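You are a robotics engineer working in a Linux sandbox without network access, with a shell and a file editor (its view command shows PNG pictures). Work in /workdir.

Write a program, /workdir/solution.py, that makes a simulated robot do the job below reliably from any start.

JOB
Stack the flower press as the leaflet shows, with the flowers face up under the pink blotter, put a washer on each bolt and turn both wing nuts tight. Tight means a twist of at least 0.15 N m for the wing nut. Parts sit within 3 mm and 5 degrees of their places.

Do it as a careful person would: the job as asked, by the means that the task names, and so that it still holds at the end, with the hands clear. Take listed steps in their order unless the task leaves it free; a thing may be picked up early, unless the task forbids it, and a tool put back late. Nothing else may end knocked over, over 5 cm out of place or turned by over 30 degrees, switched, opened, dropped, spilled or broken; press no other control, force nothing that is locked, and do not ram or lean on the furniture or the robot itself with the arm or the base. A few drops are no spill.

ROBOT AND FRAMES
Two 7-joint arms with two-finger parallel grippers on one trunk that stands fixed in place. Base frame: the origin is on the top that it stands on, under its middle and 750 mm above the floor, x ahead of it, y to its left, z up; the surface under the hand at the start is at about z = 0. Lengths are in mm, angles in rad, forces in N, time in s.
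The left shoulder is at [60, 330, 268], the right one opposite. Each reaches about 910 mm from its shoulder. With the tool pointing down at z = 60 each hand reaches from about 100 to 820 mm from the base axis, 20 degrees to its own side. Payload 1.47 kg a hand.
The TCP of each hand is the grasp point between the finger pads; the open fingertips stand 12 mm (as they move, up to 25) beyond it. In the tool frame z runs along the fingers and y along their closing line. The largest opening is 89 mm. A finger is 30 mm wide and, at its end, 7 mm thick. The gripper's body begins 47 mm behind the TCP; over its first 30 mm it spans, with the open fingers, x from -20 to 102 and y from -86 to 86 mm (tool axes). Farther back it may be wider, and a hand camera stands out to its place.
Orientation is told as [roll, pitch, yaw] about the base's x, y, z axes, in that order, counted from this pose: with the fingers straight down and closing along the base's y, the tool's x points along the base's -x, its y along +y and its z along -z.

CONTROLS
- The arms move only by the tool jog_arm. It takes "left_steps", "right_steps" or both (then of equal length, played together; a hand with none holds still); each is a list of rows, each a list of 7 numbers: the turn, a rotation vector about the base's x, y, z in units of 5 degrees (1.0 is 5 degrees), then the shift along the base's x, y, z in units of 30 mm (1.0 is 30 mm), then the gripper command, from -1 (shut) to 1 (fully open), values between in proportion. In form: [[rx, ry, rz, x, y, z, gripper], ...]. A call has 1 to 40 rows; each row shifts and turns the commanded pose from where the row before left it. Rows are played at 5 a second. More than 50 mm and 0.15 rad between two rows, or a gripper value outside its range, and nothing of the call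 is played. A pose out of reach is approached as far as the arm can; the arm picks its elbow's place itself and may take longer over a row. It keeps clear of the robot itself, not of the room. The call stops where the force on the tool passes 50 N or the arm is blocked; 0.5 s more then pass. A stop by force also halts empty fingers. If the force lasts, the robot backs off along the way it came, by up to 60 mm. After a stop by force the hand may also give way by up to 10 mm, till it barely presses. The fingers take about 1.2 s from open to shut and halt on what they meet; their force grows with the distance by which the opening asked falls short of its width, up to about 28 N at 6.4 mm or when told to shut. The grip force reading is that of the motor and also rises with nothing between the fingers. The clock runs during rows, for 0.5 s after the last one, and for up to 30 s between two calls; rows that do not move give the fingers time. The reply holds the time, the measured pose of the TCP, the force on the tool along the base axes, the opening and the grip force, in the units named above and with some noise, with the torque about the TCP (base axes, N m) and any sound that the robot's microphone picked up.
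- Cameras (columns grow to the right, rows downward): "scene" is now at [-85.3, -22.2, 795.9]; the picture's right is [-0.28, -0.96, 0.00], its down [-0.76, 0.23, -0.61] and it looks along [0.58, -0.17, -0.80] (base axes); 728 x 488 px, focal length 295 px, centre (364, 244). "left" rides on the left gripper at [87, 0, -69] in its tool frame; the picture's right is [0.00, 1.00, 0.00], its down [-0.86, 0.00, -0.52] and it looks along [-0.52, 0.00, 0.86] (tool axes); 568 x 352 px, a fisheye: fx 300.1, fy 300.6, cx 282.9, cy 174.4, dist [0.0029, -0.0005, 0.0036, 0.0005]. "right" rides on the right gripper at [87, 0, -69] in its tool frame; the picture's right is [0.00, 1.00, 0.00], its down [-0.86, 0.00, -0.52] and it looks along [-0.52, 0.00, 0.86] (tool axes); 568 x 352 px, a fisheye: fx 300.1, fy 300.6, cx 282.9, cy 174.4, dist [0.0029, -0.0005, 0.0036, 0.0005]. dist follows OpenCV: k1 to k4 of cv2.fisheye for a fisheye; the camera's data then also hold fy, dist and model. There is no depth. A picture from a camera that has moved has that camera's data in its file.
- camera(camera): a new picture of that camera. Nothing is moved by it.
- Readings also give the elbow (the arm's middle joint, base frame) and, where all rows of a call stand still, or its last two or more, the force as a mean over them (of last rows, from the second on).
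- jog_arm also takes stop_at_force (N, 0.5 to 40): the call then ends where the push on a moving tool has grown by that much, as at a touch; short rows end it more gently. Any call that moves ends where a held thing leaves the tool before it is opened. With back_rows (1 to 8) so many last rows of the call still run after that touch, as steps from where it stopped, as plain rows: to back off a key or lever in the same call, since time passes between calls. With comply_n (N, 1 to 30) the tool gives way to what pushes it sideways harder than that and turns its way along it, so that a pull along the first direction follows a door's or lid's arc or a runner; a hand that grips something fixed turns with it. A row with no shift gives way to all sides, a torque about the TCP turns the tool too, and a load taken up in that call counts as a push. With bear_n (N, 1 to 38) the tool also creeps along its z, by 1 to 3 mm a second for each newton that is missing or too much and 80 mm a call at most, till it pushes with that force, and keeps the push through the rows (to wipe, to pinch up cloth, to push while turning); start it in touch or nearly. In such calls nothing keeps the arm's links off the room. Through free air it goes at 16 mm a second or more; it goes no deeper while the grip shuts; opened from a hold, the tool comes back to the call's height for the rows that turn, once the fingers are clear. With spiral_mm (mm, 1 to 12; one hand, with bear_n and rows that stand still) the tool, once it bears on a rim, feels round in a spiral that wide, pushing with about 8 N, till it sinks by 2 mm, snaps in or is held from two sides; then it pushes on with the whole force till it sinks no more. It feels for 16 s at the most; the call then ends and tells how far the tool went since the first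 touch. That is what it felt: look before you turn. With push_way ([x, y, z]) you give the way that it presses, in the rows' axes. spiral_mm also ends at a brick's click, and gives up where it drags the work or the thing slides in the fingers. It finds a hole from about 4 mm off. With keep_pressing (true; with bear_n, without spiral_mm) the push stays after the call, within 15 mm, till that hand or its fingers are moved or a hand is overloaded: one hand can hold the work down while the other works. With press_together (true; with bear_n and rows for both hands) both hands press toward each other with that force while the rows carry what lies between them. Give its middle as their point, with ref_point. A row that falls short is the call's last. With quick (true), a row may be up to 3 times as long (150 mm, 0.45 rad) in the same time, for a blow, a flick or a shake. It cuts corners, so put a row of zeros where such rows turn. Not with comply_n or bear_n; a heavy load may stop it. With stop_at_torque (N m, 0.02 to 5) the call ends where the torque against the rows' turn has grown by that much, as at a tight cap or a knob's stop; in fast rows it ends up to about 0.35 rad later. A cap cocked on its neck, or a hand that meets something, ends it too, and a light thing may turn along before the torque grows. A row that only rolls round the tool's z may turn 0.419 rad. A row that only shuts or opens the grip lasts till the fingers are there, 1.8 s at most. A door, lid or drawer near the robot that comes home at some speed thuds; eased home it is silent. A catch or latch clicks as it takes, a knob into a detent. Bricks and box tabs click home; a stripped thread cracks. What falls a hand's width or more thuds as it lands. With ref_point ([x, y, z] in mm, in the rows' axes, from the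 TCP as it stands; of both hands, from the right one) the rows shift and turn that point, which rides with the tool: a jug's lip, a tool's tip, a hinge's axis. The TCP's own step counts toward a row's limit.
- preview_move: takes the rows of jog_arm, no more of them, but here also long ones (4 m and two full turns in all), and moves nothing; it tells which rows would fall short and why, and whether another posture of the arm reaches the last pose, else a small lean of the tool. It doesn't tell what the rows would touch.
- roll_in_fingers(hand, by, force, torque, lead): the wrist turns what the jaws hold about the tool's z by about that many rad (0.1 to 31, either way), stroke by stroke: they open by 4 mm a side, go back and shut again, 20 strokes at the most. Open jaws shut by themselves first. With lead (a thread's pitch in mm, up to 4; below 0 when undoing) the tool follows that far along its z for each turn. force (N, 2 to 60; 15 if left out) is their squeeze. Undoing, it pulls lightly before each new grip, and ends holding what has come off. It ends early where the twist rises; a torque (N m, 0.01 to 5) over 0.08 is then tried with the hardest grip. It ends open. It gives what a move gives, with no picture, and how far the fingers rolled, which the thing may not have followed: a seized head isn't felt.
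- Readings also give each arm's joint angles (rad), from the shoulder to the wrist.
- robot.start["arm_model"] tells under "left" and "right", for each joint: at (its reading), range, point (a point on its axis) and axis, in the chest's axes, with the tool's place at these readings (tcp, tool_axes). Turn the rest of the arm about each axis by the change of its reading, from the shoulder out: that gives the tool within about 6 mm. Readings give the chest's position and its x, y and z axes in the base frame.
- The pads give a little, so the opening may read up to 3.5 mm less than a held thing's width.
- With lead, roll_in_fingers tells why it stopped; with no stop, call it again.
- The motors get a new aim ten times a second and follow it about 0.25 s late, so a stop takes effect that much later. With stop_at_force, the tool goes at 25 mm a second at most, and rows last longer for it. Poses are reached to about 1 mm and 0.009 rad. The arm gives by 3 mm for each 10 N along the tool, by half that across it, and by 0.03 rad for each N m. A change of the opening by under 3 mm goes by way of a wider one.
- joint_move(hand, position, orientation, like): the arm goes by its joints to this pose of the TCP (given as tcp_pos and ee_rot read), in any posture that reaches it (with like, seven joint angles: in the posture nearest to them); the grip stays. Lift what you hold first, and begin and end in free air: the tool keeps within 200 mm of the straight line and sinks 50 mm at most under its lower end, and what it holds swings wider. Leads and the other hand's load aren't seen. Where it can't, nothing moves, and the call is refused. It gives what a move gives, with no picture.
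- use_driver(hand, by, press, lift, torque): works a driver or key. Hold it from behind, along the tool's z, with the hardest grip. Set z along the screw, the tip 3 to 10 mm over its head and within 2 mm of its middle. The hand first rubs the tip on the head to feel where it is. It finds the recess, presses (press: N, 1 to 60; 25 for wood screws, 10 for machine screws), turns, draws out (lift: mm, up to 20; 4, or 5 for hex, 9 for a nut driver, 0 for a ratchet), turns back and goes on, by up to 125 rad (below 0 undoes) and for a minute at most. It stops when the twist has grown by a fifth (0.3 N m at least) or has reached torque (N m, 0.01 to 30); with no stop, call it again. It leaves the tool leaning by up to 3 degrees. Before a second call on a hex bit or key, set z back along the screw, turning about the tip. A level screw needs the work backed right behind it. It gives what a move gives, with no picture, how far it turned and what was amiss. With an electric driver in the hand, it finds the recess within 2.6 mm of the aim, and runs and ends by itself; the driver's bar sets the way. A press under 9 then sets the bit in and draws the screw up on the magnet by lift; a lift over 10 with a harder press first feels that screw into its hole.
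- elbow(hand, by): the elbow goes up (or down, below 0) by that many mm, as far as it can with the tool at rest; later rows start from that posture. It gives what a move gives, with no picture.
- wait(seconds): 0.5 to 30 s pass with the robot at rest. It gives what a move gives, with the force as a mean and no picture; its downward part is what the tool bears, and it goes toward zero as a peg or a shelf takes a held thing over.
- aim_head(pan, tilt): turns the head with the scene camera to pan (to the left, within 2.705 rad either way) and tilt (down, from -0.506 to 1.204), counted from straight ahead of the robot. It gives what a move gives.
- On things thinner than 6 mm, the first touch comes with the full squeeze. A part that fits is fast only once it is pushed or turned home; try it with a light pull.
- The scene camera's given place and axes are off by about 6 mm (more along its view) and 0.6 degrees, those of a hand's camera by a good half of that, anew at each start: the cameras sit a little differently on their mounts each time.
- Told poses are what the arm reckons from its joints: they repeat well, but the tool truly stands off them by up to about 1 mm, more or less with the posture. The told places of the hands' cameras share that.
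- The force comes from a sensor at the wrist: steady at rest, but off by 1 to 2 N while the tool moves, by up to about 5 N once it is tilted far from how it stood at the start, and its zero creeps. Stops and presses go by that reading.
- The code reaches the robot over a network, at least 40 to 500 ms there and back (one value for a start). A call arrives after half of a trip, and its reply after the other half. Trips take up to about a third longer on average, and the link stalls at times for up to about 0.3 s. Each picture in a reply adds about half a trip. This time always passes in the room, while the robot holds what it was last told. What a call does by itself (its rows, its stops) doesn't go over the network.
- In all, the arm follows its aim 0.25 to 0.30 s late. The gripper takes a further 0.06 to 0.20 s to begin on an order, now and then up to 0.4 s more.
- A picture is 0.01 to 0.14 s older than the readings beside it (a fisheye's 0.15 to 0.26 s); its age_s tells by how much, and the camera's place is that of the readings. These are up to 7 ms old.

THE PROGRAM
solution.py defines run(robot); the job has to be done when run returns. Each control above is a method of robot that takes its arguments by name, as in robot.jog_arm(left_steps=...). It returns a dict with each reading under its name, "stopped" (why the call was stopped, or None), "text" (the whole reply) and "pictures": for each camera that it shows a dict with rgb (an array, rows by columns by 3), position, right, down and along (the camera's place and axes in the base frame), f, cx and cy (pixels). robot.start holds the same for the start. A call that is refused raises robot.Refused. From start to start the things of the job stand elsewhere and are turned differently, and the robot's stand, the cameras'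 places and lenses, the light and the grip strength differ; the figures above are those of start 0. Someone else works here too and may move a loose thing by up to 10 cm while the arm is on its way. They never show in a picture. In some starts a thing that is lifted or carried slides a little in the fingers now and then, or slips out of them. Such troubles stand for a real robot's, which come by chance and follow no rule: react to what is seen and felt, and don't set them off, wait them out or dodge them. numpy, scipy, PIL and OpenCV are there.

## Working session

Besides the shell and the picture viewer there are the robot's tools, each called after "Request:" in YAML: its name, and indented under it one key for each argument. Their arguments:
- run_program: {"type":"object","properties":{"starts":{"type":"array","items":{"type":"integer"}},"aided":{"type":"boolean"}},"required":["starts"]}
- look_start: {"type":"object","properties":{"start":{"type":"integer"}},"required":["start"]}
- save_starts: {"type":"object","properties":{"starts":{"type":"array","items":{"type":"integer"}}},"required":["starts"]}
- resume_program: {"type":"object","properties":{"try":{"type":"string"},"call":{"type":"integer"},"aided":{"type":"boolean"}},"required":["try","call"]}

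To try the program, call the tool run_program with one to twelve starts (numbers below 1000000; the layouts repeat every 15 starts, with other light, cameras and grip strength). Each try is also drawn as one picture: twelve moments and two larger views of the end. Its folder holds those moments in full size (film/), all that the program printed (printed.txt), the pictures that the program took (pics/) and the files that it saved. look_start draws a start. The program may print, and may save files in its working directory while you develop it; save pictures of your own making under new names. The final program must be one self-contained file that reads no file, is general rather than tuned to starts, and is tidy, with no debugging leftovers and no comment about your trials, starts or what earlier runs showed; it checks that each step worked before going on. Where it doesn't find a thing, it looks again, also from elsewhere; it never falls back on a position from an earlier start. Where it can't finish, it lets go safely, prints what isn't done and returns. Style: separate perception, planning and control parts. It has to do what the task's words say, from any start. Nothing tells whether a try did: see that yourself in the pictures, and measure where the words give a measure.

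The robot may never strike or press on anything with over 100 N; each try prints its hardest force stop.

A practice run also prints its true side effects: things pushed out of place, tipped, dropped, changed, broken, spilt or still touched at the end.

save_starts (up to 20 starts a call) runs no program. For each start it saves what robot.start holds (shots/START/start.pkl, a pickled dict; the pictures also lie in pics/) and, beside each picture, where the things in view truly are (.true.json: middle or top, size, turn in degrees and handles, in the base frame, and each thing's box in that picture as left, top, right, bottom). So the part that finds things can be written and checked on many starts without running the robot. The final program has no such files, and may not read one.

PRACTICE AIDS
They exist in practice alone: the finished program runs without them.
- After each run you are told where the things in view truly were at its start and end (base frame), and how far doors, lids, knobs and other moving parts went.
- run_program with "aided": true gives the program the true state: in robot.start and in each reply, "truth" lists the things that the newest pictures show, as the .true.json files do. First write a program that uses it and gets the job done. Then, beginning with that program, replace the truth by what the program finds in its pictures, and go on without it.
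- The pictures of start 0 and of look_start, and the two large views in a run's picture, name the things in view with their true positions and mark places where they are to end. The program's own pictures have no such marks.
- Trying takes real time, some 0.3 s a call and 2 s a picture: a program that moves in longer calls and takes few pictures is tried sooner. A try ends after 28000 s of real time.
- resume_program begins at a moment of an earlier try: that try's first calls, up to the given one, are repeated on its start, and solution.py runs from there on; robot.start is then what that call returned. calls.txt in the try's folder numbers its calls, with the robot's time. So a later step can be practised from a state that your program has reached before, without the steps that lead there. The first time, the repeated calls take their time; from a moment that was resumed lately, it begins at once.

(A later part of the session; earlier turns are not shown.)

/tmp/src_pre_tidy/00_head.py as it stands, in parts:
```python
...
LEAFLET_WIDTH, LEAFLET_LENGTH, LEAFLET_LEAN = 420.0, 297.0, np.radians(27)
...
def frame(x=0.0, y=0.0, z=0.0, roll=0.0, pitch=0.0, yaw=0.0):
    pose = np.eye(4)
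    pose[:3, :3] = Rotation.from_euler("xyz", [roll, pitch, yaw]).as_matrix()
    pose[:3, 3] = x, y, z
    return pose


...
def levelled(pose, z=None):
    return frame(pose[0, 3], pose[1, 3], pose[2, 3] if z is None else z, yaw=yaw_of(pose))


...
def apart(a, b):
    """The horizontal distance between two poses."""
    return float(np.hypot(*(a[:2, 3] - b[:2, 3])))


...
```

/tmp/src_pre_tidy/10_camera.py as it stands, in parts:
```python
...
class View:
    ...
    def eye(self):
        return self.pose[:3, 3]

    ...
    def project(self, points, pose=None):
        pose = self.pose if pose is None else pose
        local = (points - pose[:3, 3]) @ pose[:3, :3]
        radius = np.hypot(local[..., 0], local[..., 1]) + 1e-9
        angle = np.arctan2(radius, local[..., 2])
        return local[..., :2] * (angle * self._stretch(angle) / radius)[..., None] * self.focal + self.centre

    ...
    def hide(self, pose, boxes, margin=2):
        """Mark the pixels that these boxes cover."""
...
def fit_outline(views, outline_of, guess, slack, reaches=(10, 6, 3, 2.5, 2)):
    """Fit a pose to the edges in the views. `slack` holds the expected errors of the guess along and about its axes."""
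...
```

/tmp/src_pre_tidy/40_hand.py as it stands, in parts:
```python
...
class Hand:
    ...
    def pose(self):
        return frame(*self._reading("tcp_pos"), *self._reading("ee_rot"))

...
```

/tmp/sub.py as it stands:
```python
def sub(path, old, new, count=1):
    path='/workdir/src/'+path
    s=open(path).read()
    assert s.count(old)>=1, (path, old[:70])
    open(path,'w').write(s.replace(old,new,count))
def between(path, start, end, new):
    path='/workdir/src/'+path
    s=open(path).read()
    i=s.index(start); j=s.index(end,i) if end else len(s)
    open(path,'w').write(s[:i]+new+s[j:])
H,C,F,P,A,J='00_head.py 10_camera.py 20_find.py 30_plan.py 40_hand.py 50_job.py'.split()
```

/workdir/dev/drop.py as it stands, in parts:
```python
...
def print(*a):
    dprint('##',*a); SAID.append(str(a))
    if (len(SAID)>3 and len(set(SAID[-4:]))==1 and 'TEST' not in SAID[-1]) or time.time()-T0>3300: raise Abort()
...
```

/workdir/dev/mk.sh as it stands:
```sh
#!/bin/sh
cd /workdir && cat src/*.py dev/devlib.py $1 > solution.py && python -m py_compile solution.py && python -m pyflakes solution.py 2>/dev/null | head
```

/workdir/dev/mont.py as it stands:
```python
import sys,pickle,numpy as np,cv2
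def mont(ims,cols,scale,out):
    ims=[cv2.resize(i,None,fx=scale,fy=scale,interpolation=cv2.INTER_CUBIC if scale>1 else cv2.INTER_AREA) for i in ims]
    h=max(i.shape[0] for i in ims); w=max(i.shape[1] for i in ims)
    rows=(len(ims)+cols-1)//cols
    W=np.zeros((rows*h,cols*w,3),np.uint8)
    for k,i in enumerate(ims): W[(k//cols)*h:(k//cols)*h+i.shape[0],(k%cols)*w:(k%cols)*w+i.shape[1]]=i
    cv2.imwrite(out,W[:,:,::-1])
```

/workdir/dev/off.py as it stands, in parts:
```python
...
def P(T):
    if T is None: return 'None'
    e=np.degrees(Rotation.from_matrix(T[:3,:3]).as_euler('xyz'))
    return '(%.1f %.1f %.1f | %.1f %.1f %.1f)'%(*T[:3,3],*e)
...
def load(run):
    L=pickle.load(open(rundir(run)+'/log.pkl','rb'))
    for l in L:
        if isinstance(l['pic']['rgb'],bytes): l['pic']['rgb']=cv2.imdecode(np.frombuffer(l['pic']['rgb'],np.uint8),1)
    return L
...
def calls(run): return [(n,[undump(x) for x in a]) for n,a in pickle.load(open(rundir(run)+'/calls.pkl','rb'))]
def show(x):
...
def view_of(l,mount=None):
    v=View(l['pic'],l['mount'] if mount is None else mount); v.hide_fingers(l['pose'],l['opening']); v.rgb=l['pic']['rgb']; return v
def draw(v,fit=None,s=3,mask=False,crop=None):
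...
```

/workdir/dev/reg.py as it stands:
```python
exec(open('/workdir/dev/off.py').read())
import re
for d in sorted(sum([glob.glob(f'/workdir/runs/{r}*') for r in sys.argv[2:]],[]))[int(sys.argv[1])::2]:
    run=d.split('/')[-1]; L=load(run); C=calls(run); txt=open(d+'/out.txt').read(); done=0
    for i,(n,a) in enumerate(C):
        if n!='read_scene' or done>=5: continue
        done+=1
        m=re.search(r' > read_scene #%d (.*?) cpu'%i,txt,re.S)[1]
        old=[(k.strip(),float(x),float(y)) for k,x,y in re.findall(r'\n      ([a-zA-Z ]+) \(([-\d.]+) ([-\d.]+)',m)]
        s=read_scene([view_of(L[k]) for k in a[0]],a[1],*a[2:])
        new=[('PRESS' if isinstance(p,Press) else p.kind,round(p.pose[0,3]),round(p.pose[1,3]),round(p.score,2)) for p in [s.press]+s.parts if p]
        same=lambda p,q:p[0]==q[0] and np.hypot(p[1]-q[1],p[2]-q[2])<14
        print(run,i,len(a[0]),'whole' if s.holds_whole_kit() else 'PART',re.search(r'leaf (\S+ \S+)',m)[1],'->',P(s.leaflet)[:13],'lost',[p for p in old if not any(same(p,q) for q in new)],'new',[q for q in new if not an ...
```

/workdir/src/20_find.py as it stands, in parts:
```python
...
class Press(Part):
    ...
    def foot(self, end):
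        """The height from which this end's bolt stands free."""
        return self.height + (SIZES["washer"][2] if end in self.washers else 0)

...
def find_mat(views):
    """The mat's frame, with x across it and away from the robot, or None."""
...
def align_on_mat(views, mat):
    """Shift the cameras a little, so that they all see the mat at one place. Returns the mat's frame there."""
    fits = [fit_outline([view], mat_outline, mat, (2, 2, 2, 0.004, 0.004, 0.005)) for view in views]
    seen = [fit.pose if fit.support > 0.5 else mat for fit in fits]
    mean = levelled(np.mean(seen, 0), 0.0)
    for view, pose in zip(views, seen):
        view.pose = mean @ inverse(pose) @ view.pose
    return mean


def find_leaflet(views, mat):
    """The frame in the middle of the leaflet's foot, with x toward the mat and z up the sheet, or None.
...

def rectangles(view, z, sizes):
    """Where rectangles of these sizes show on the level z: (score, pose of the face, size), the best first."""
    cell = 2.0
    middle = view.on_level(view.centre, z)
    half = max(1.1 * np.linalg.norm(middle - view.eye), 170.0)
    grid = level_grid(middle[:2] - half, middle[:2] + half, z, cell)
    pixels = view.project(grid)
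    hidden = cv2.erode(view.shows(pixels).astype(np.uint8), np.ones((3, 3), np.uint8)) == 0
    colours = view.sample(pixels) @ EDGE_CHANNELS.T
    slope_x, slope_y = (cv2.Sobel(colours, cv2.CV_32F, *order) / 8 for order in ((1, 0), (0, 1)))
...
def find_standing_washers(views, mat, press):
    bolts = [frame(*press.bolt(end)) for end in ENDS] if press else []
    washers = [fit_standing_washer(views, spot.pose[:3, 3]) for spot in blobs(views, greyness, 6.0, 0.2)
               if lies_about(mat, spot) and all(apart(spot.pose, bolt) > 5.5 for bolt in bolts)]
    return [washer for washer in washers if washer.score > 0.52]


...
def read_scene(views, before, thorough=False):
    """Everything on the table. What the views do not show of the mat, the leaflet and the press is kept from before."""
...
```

```bash
cd /workdir && pkill -f reg.py; cat > /tmp/e5.py <<'EOF'
exec(open('/tmp/sub.py').read())
sub(F,'''    fits = [fit_outline([view], mat_outline, mat, (2, 2, 2, 0.004, 0.004, 0.005)) for view in views]
    seen = [fit.pose if fit.support > 0.5 else mat for fit in fits]
''','''    slack, seen = np.array([2, 2, 2, 0.004, 0.004, 0.005]), []
    for view in views:
        fits = [fit_outline([view], mat_outline, mat, wide * slack, (10 * wide, 6 * wide, 4, 3, 2)) for wide in (1, 2)]
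        best = max(fits, key=lambda fit: fit.support)
        seen.append(best.pose if best.support > 0.5 else mat)
''')
EOF
python /tmp/e5.py; cat > /tmp/v7.py <<'EOF'
exec(open('/workdir/dev/off.py').read())
rows=[]
for d in sorted(sum([glob.glob(f'/workdir/runs/{r}_*') for r in ('018','019','020','022')],[])):
    run=d.split('/')[-1]; L=load(run); C=calls(run); out=[]; mats=[]
    S=[a for n,a in C if n=='read_scene']
    for a in (S[0],[s for s in S if np.abs(L[s[0][0]]['mount']-np.eye(4)).max()>0][0]):
        views=[view_of(L[k]) for k in a[0]]; mat=find_mat(views)
        m2=align_on_mat(views,mat); mats+=[mat,m2]
        out.append(' '.join('%.2f'%fit_outline([v],mat_outline,m2,[1e-4]*6,(2,)).support for v in views[:4]))
    print(run,' | '.join(out),'err joint %.1f mean %.1f'%(apart(mats[0],mats[3]),apart(mats[1],mats[3])),flush=True)
EOF
python /tmp/v7.py
```

```text
018_start45 0.85 0.97 0.91 0.85 | 0.84 0.97 0.92 0.87 err joint 5.1 mean 3.8
018_start46 0.95 0.98 0.87 0.67 | 0.95 1.00 0.97 0.94 err joint 4.3 mean 3.8
018_start47 0.97 0.79 0.95 0.92 | 0.97 0.80 0.95 0.92 err joint 5.7 mean 1.5
018_start48 0.97 0.75 0.95 0.90 | 0.97 0.77 0.95 0.90 err joint 1.2 mean 0.0
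018_start49 0.95 0.88 0.91 0.90 | 0.95 0.88 0.91 0.92 err joint 4.8 mean 3.3
018_start50 0.94 0.77 0.80 0.92 | 0.94 0.77 0.81 0.90 err joint 1.9 mean 1.1
018_start51 0.97 0.77 0.95 0.93 | 0.97 0.77 0.96 0.93 err joint 4.1 mean 4.2
018_start52 0.97 0.78 0.95 0.92 | 0.97 0.78 0.95 0.92 err joint 1.8 mean 0.1
018_start53 1.00 1.00 1.00 0.98 | 1.00 1.00 1.00 0.97 err joint 1.2 mean 1.4
018_start55 0.95 0.98 0.97 0.97 | 0.95 1.00 0.97 0.92 err joint 8.2 mean 4.5
018_start57 1.00 1.00 0.97 0.80 | 1.00 1.00 0.98 0.80 err joint 4.2 mean 3.4
018_start58 1.00 0.98 1.00 0.80 | 1.00 1.00 1.00 0.78 err joint 7.3 mean 3.0
019_start60 0.85 0.97 0.91 0.92 | 0.89 0.97 0.91 0.90 err joint 7.6 mean 2.3
019_start61 0.95 1.00 0.97 1.00 | 0.95 1.00 0.97 1.00 err joint 5.0 mean 2.5
019_start62 0.97 0.79 0.95 0.92 | 0.97 0.81 0.90 0.93 err joint 5.6 mean 1.0
019_start63 0.97 0.77 0.95 0.90 | 0.97 0.77 0.95 0.90 err joint 4.1 mean 1.6
019_start64 0.95 0.90 0.91 0.94 | 0.95 0.90 0.91 0.96 err joint 4.5 mean 2.5
019_start66 0.97 0.77 0.95 0.92 | 0.97 0.77 0.95 0.92 err joint 4.4 mean 2.7
019_start68 1.00 0.98 1.00 0.98 | 1.00 1.00 1.00 0.95 err joint 3.2 mean 3.4
019_start69 0.95 0.98 1.00 0.95 | 0.95 1.00 1.00 0.95 err joint 4.1 mean 0.6
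019_start70 0.82 0.59 0.97 0.89 | 1.00 1.00 0.97 0.81 err joint 5.0 mean 4.8
019_start71 1.00 0.92 0.93 0.90 | 1.00 0.92 0.93 0.90 err joint 1.3 mean 1.4
019_start73 1.00 1.00 1.00 0.78 | 1.00 0.98 1.00 0.78 err joint 5.8 mean 4.3
019_start74 1.00 0.92 1.00 0.98 | 0.98 0.95 1.00 0.94 err joint 0.5 mean 1.0
020_start75 0.89 0.97 0.91 0.98 | 0.90 0.97 0.92 0.93 err joint 2.1 mean 1.1
020_start76 0.95 1.00 0.97 0.92 | 0.95 1.00 0.97 0.98 err joint 1.1 mean 0.6
020_start77 0.97 0.87 0.95 0.92 | 0.97 0.81 0.91 0.92 err joint 2.6 mean 0.6
020_start78 0.97 0.75 0.95 0.92 | 0.97 0.76 0.95 0.92 err joint 5.1 mean 3.5
020_start79 0.95 0.90 0.91 0.96 | 0.95 0.90 0.91 0.96 err joint 2.2 mean 1.5
020_start80 0.94 0.77 0.90 0.90 | 0.94 0.75 0.91 0.92 err joint 3.7 mean 4.5
020_start81 0.97 0.80 0.95 0.93 | 0.97 0.75 0.95 0.93 err joint 1.9 mean 1.6
020_start83 1.00 1.00 1.00 0.98 | 1.00 1.00 1.00 0.98 err joint 2.0 mean 2.9
020_start85 1.00 0.98 0.97 0.94 | 1.00 0.98 0.97 0.92 err joint 2.5 mean 2.8
020_start86 1.00 0.92 0.93 0.88 | 1.00 0.90 0.94 0.90 err joint 3.6 mean 1.3
020_start88 1.00 1.00 1.00 0.78 | 1.00 1.00 1.00 0.83 err joint 7.3 mean 2.7
020_start89 1.00 0.93 1.00 1.00 | 0.97 0.93 1.00 0.98 err joint 8.9 mean 4.3
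022_start117 1.00 1.00 1.00 0.79 | 1.00 1.00 0.97 0.79 err joint 2.3 mean 0.6
022_start118 1.00 0.95 1.00 0.78 | 1.00 0.97 1.00 0.78 err joint 5.5 mean 1.0
022_start119 1.00 0.93 1.00 1.00 | 1.00 0.93 1.00 1.00 err joint 3.8 mean 1.7
022_start120 0.90 0.97 0.91 0.98 | 0.90 0.97 0.91 0.98 err joint 2.4 mean 0.9
022_start121 0.95 1.00 0.97 0.97 | 0.95 0.98 0.97 0.97 err joint 6.3 mean 4.9
022_start122 0.97 0.77 0.95 0.92 | 0.97 0.79 1.00 0.92 err joint 1.6 mean 1.1
022_start123 0.97 0.77 0.95 0.92 | 0.97 0.75 0.95 0.92 err joint 2.1 mean 1.9
022_start124 0.95 0.87 0.91 0.96 | 0.95 0.88 0.91 0.96 err joint 2.5 mean 1.9
022_start125 0.94 0.82 0.80 0.90 | 0.94 0.73 0.85 0.90 err joint 2.3 mean 1.0
022_start126 0.97 0.78 0.95 0.90 | 0.97 0.74 0.95 0.92 err joint 0.9 mean 1.6
022_start127 0.97 0.80 0.95 0.92 | 0.97 0.80 0.95 0.90 err joint 4.0 mean 2.6
022_start128 1.00 1.00 1.00 1.00 | 1.00 1.00 1.00 0.98 err joint 6.1 mean 4.7
```

```bash
cd /workdir && cat > dev/reg2.py <<'EOF'
exec(open('/workdir/dev/off.py').read())
import re
_fb=find_boards
def find_boards(views,levels,leaning=False): return _fb(views[:4],[18.0] if leaning else levels)
for d in sorted(sum([glob.glob(f'/workdir/runs/{r}*') for r in sys.argv[2:]],[]))[int(sys.argv[1])::2]:
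    run=d.split('/')[-1]; C=calls(run); txt=open(d+'/out.txt').read(); done=0; L=None
    for i,(n,a) in enumerate(C):
        if n!='read_scene' or done>=2 or len(a[0])<8 or i<3: continue
        L=L or load(run); done+=1
        m=re.search(r' > read_scene #%d (.*?) cpu'%i,txt,re.S)[1]
        old=[(k.strip(),float(x),float(y)) for k,x,y in re.findall(r'\n      ([a-zA-Z ]+) \(([-\d.]+) ([-\d.]+)',m) if k.strip() in('washer','nut')]
        s=read_scene([view_of(L[k]) for k in a[0]],a[1],*a[2:])
        new=[(p.kind,round(p.pose[0,3]),round(p.pose[1,3]),float(round(p.score,2)),bool(p.on_edge)) for p in s.parts if not p.is_board]
        same=lambda p,q:p[0]==q[0] and np.hypot(p[1]-q[1],p[2]-q[2])<14
        print(run,i,'lost',[p for p in old if not any(same(p,q) for q in new)],'new',[q for q in new if not any(same(p,q) for p in old)],'edge',[q for q in new if q[4]],flush=True)
EOF
(timeout 570 python dev/reg2.py 0 018_ 019_ 020_ 021_ 022_ > /tmp/r0.txt 2>&1 &  timeout 570 python dev/reg2.py 1 018_ 019_ 020_ 021_ 022_ > /tmp/r1.txt 2>&1; wait); cat /tmp/r0.txt /tmp/r1.txt | cut -c1-220
```

```text
018_start49 66 lost [] new [('washer', 341, -66, 0.63, True)] edge [('washer', 341, -66, 0.63, True)]
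018_start49 82 lost [] new [('washer', 341, -66, 0.61, True)] edge [('washer', 341, -66, 0.61, True)]
018_start51 33 lost [] new [] edge []
018_start53 51 lost [] new [] edge []
018_start53 72 lost [] new [] edge []
019_start60 26 lost [] new [] edge []
019_start60 67 lost [] new [] edge []
019_start70 104 lost [] new [] edge []
019_start70 216 lost [] new [('washer', 404, 148, 0.69, True)] edge [('washer', 404, 148, 0.69, True)]
020_start75 62 lost [] new [] edge []
018_start48 46 lost [] new [] edge []
018_start48 99 lost [] new [] edge []
019_start66 45 lost [] new [] edge []
019_start66 81 lost [] new [] edge []
019_start69 66 lost [] new [] edge []
019_start69 176 lost [] new [('washer', 507, 17, 0.72, True)] edge [('washer', 507, 17, 0.72, True)]
019_start71 16 lost [] new [] edge []
019_start71 150 lost [] new [('washer', 431, -127, 0.73, True)] edge [('washer', 431, -127, 0.73, True)]
020_start78 45 lost [] new [] edge []
020_start80 129 lost [] new [] edge []
020_start80 132 lost [] new [] edge []
020_start83 33 lost [('nut', 276.9, 326.9)] new [('nut', 268, 342, 0.87, False), ('washer', 272, -202, 0.86, True)] edge [('washer', 272, -202, 0.86, True)]
020_start86 136 lost [] new [] edge [('washer', 466, -159, 0.83, True)]
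```

```bash
cd /workdir && cat > /tmp/v8.py <<'EOF'
exec(open('/workdir/dev/off.py').read())
run='020_start83'; L=load(run); C=calls(run); a=C[33][1]
views=[view_of(L[k]) for k in a[0]]
mat=align_on_mat(views,find_mat(views)); leaflet=find_leaflet(views,mat); print(P(leaflet))
strips = [((0, -LEAFLET_WIDTH / 2, z), (0, LEAFLET_WIDTH / 2, z + 50)) for z in range(0, 250, 50)]
for v in views: v.hide(leaflet,strips)
ims=[draw(v,None,s=4,mask=True,crop=(*np.clip(v.project(np.array([272,-202,10.])),0,[560,350]),50)) for v in views]
cv2.imwrite('/tmp/a.png',np.vstack([np.hstack(ims[:4]),np.hstack(ims[4:])])[...,::-1])
print([show(w) for w in find_standing_washers(views,mat,None)])
EOF
python /tmp/v8.py
```

```text
(282.8 10.0 0.0 | -0.0 -27.0 3.0)
['washer (524.6 19.9 13.8 | 56.6 -8.0 77.0) s0.55', 'washer (528.7 121.3 12.2 | 96.5 -1.0 156.9) s0.55', 'washer (272.0 -201.9 7.5 | 60.5 -5.0 171.2) s0.86']
```

View /tmp/a.png

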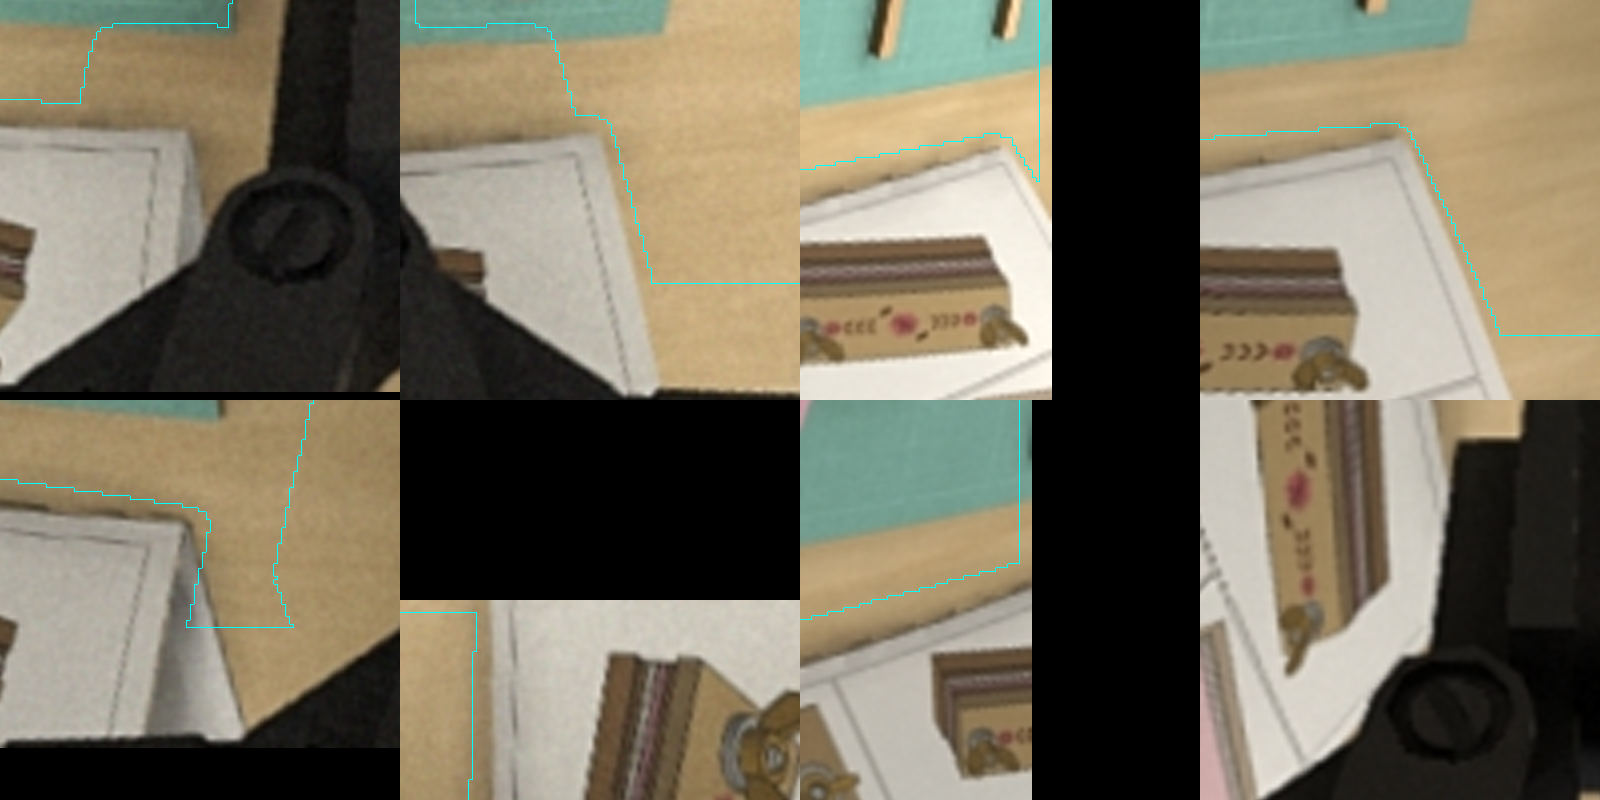

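```bash
cd /workdir && cat > /tmp/e6.py <<'EOF'
exec(open('/tmp/sub.py').read())
sub(F,'''        strips = [((0, -LEAFLET_WIDTH / 2, z), (0, LEAFLET_WIDTH / 2, z + 50)) for z in range(0, 250, 50)]
        for view in views:
            view.hide(leaflet, strips)
''','''        for view in views:
            hide_leaflet(view, leaflet)
''')
sub(F,'''def rectangles(view, z, sizes):
''','''def hide_leaflet(view, leaflet):
    """Mark the sheet and the floor of its stand, which reaches back from the foot."""
    strips = [((0, -LEAFLET_WIDTH / 2, z), (0, LEAFLET_WIDTH / 2, z + 50)) for z in range(0, 250, 50)]
    view.hide(leaflet, strips)
    view.hide(levelled(leaflet) @ frame(pitch=-np.pi / 2), strips[:3])


def rectangles(view, z, sizes):
''')
EOF
python /tmp/e6.py; sed -i 's/^for v in views: v.hide(leaflet,strips)/for v in views: hide_leaflet(v,leaflet)/' /tmp/v8.py; cat >> /tmp/v8.py <<'EOF'
ims=[draw(v,None,s=1,mask=True) for v in views]
cv2.imwrite('/tmp/a.png',np.vstack([np.hstack(ims[i:i+2]) for i in (0,2,4,6)])[...,::-1])
EOF
python /tmp/v8.py
```

```text
(282.8 10.0 0.0 | -0.0 -27.0 3.0)
['washer (524.6 19.9 13.8 | 56.6 -8.0 77.0) s0.55', 'washer (528.7 121.3 12.2 | 96.5 -1.0 156.9) s0.55']
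```

View /tmp/a.png

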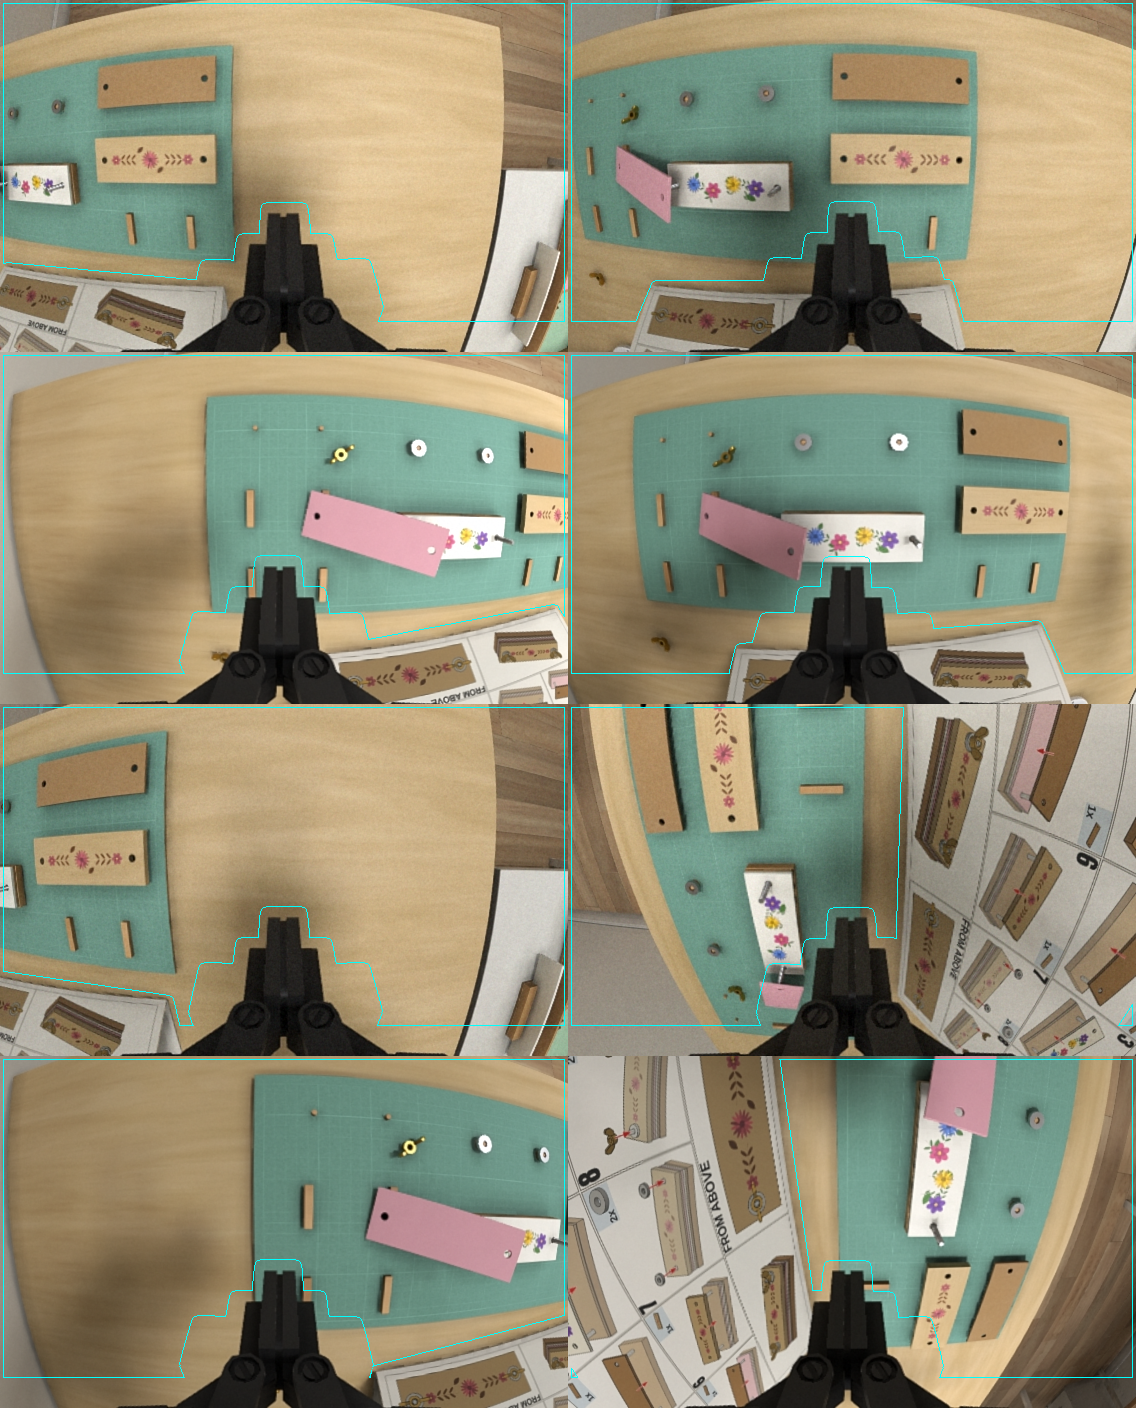

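```bash
cd /workdir; sh dev/mk.sh; awk 'length>120 {print FILENAME":"FNR": "length}' src/*.py; rm -rf /tmp/src_023; cp -r src /tmp/src_023; cat dev/drop.py
```

```text
# ---- drop test: let parts fall at random points of their way; no tightening ----
import random, zlib
RNG=random.Random(); STEP=[None]; PLAN={}
DROPS={'washer':(3,3),'nut':(1,2),'base':(0,0,0,1)}; PLATE_DROPS=(0,0,0,0,0,1)
ATTEMPTS=24
SAID=[]
class Abort(BaseException): pass
def print(*a):
    dprint('##',*a); SAID.append(str(a))
    if (len(SAID)>3 and len(set(SAID[-4:]))==1 and 'TEST' not in SAID[-1]) or time.time()-T0>3300: raise Abort()
_p2=Hand._play
def _ddrop(self,stations,**o):
    who=callers(3)
    if self.load and not o and len(stations)>3 and ('sight_bolts' in who or 'thread' in who[:1] or (self.load.kind=='base' and 'put_down' in who[:1])):
        key=STEP[0]
        if key not in PLAN: PLAN[key]=[RNG.choice([0,0,1,2]) if self.load.kind!='base' else 0 for _ in range(RNG.choice(DROPS.get(self.load.kind,PLATE_DROPS)))]
        if PLAN[key] and (self.load.kind=='base')==('base' in key):
            if PLAN[key][0]==0:
                PLAN[key].pop(0); k=RNG.randint(1,len(stations)-2)
                _p2(self,stations[:k])
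                if self.load.kind=='washer' and RNG.random()<0.7:
                    here=frame(*self.aim); ways=[p for p in (at_height(here,max(here[2,3],98))@frame(pitch=a) for a in np.radians([58,50])) if strain(self.side,p)<50 and p[0,2]<0.2]
                    if ways:
                        _p2(self,self._stations([at_height(here,ways[0][2,3]),ways[0]],35,0.14)); stations=[self.aim]*99
                keep=self.asked_opening; kind=self.load.kind; self.load=None
                dprint('  DROP',kind,P(self.pose))
                self.asked_opening=self.opening+5; _p2(self,stations[k:k+2]); self.asked_opening=keep
                raise Trouble(f'TEST the {kind} was let fall')
            PLAN[key][0]-=1
    return _p2(self,stations,**o)
Hand._play=_ddrop
_a2=Job.attempt
def _dattempt2(self,name,action):
    STEP[0]=name
    if name.startswith(('tight','trying')): return True
    return _a2(self,name,action)
Job.attempt=_dattempt2
_r2=run
def run(robot):
    RNG.seed(zlib.crc32(np.asarray(robot.start['pictures']['scene']['rgb']).tobytes()))
    try: _r2(robot)
    except Abort: dprint('## [ABORT]')
```

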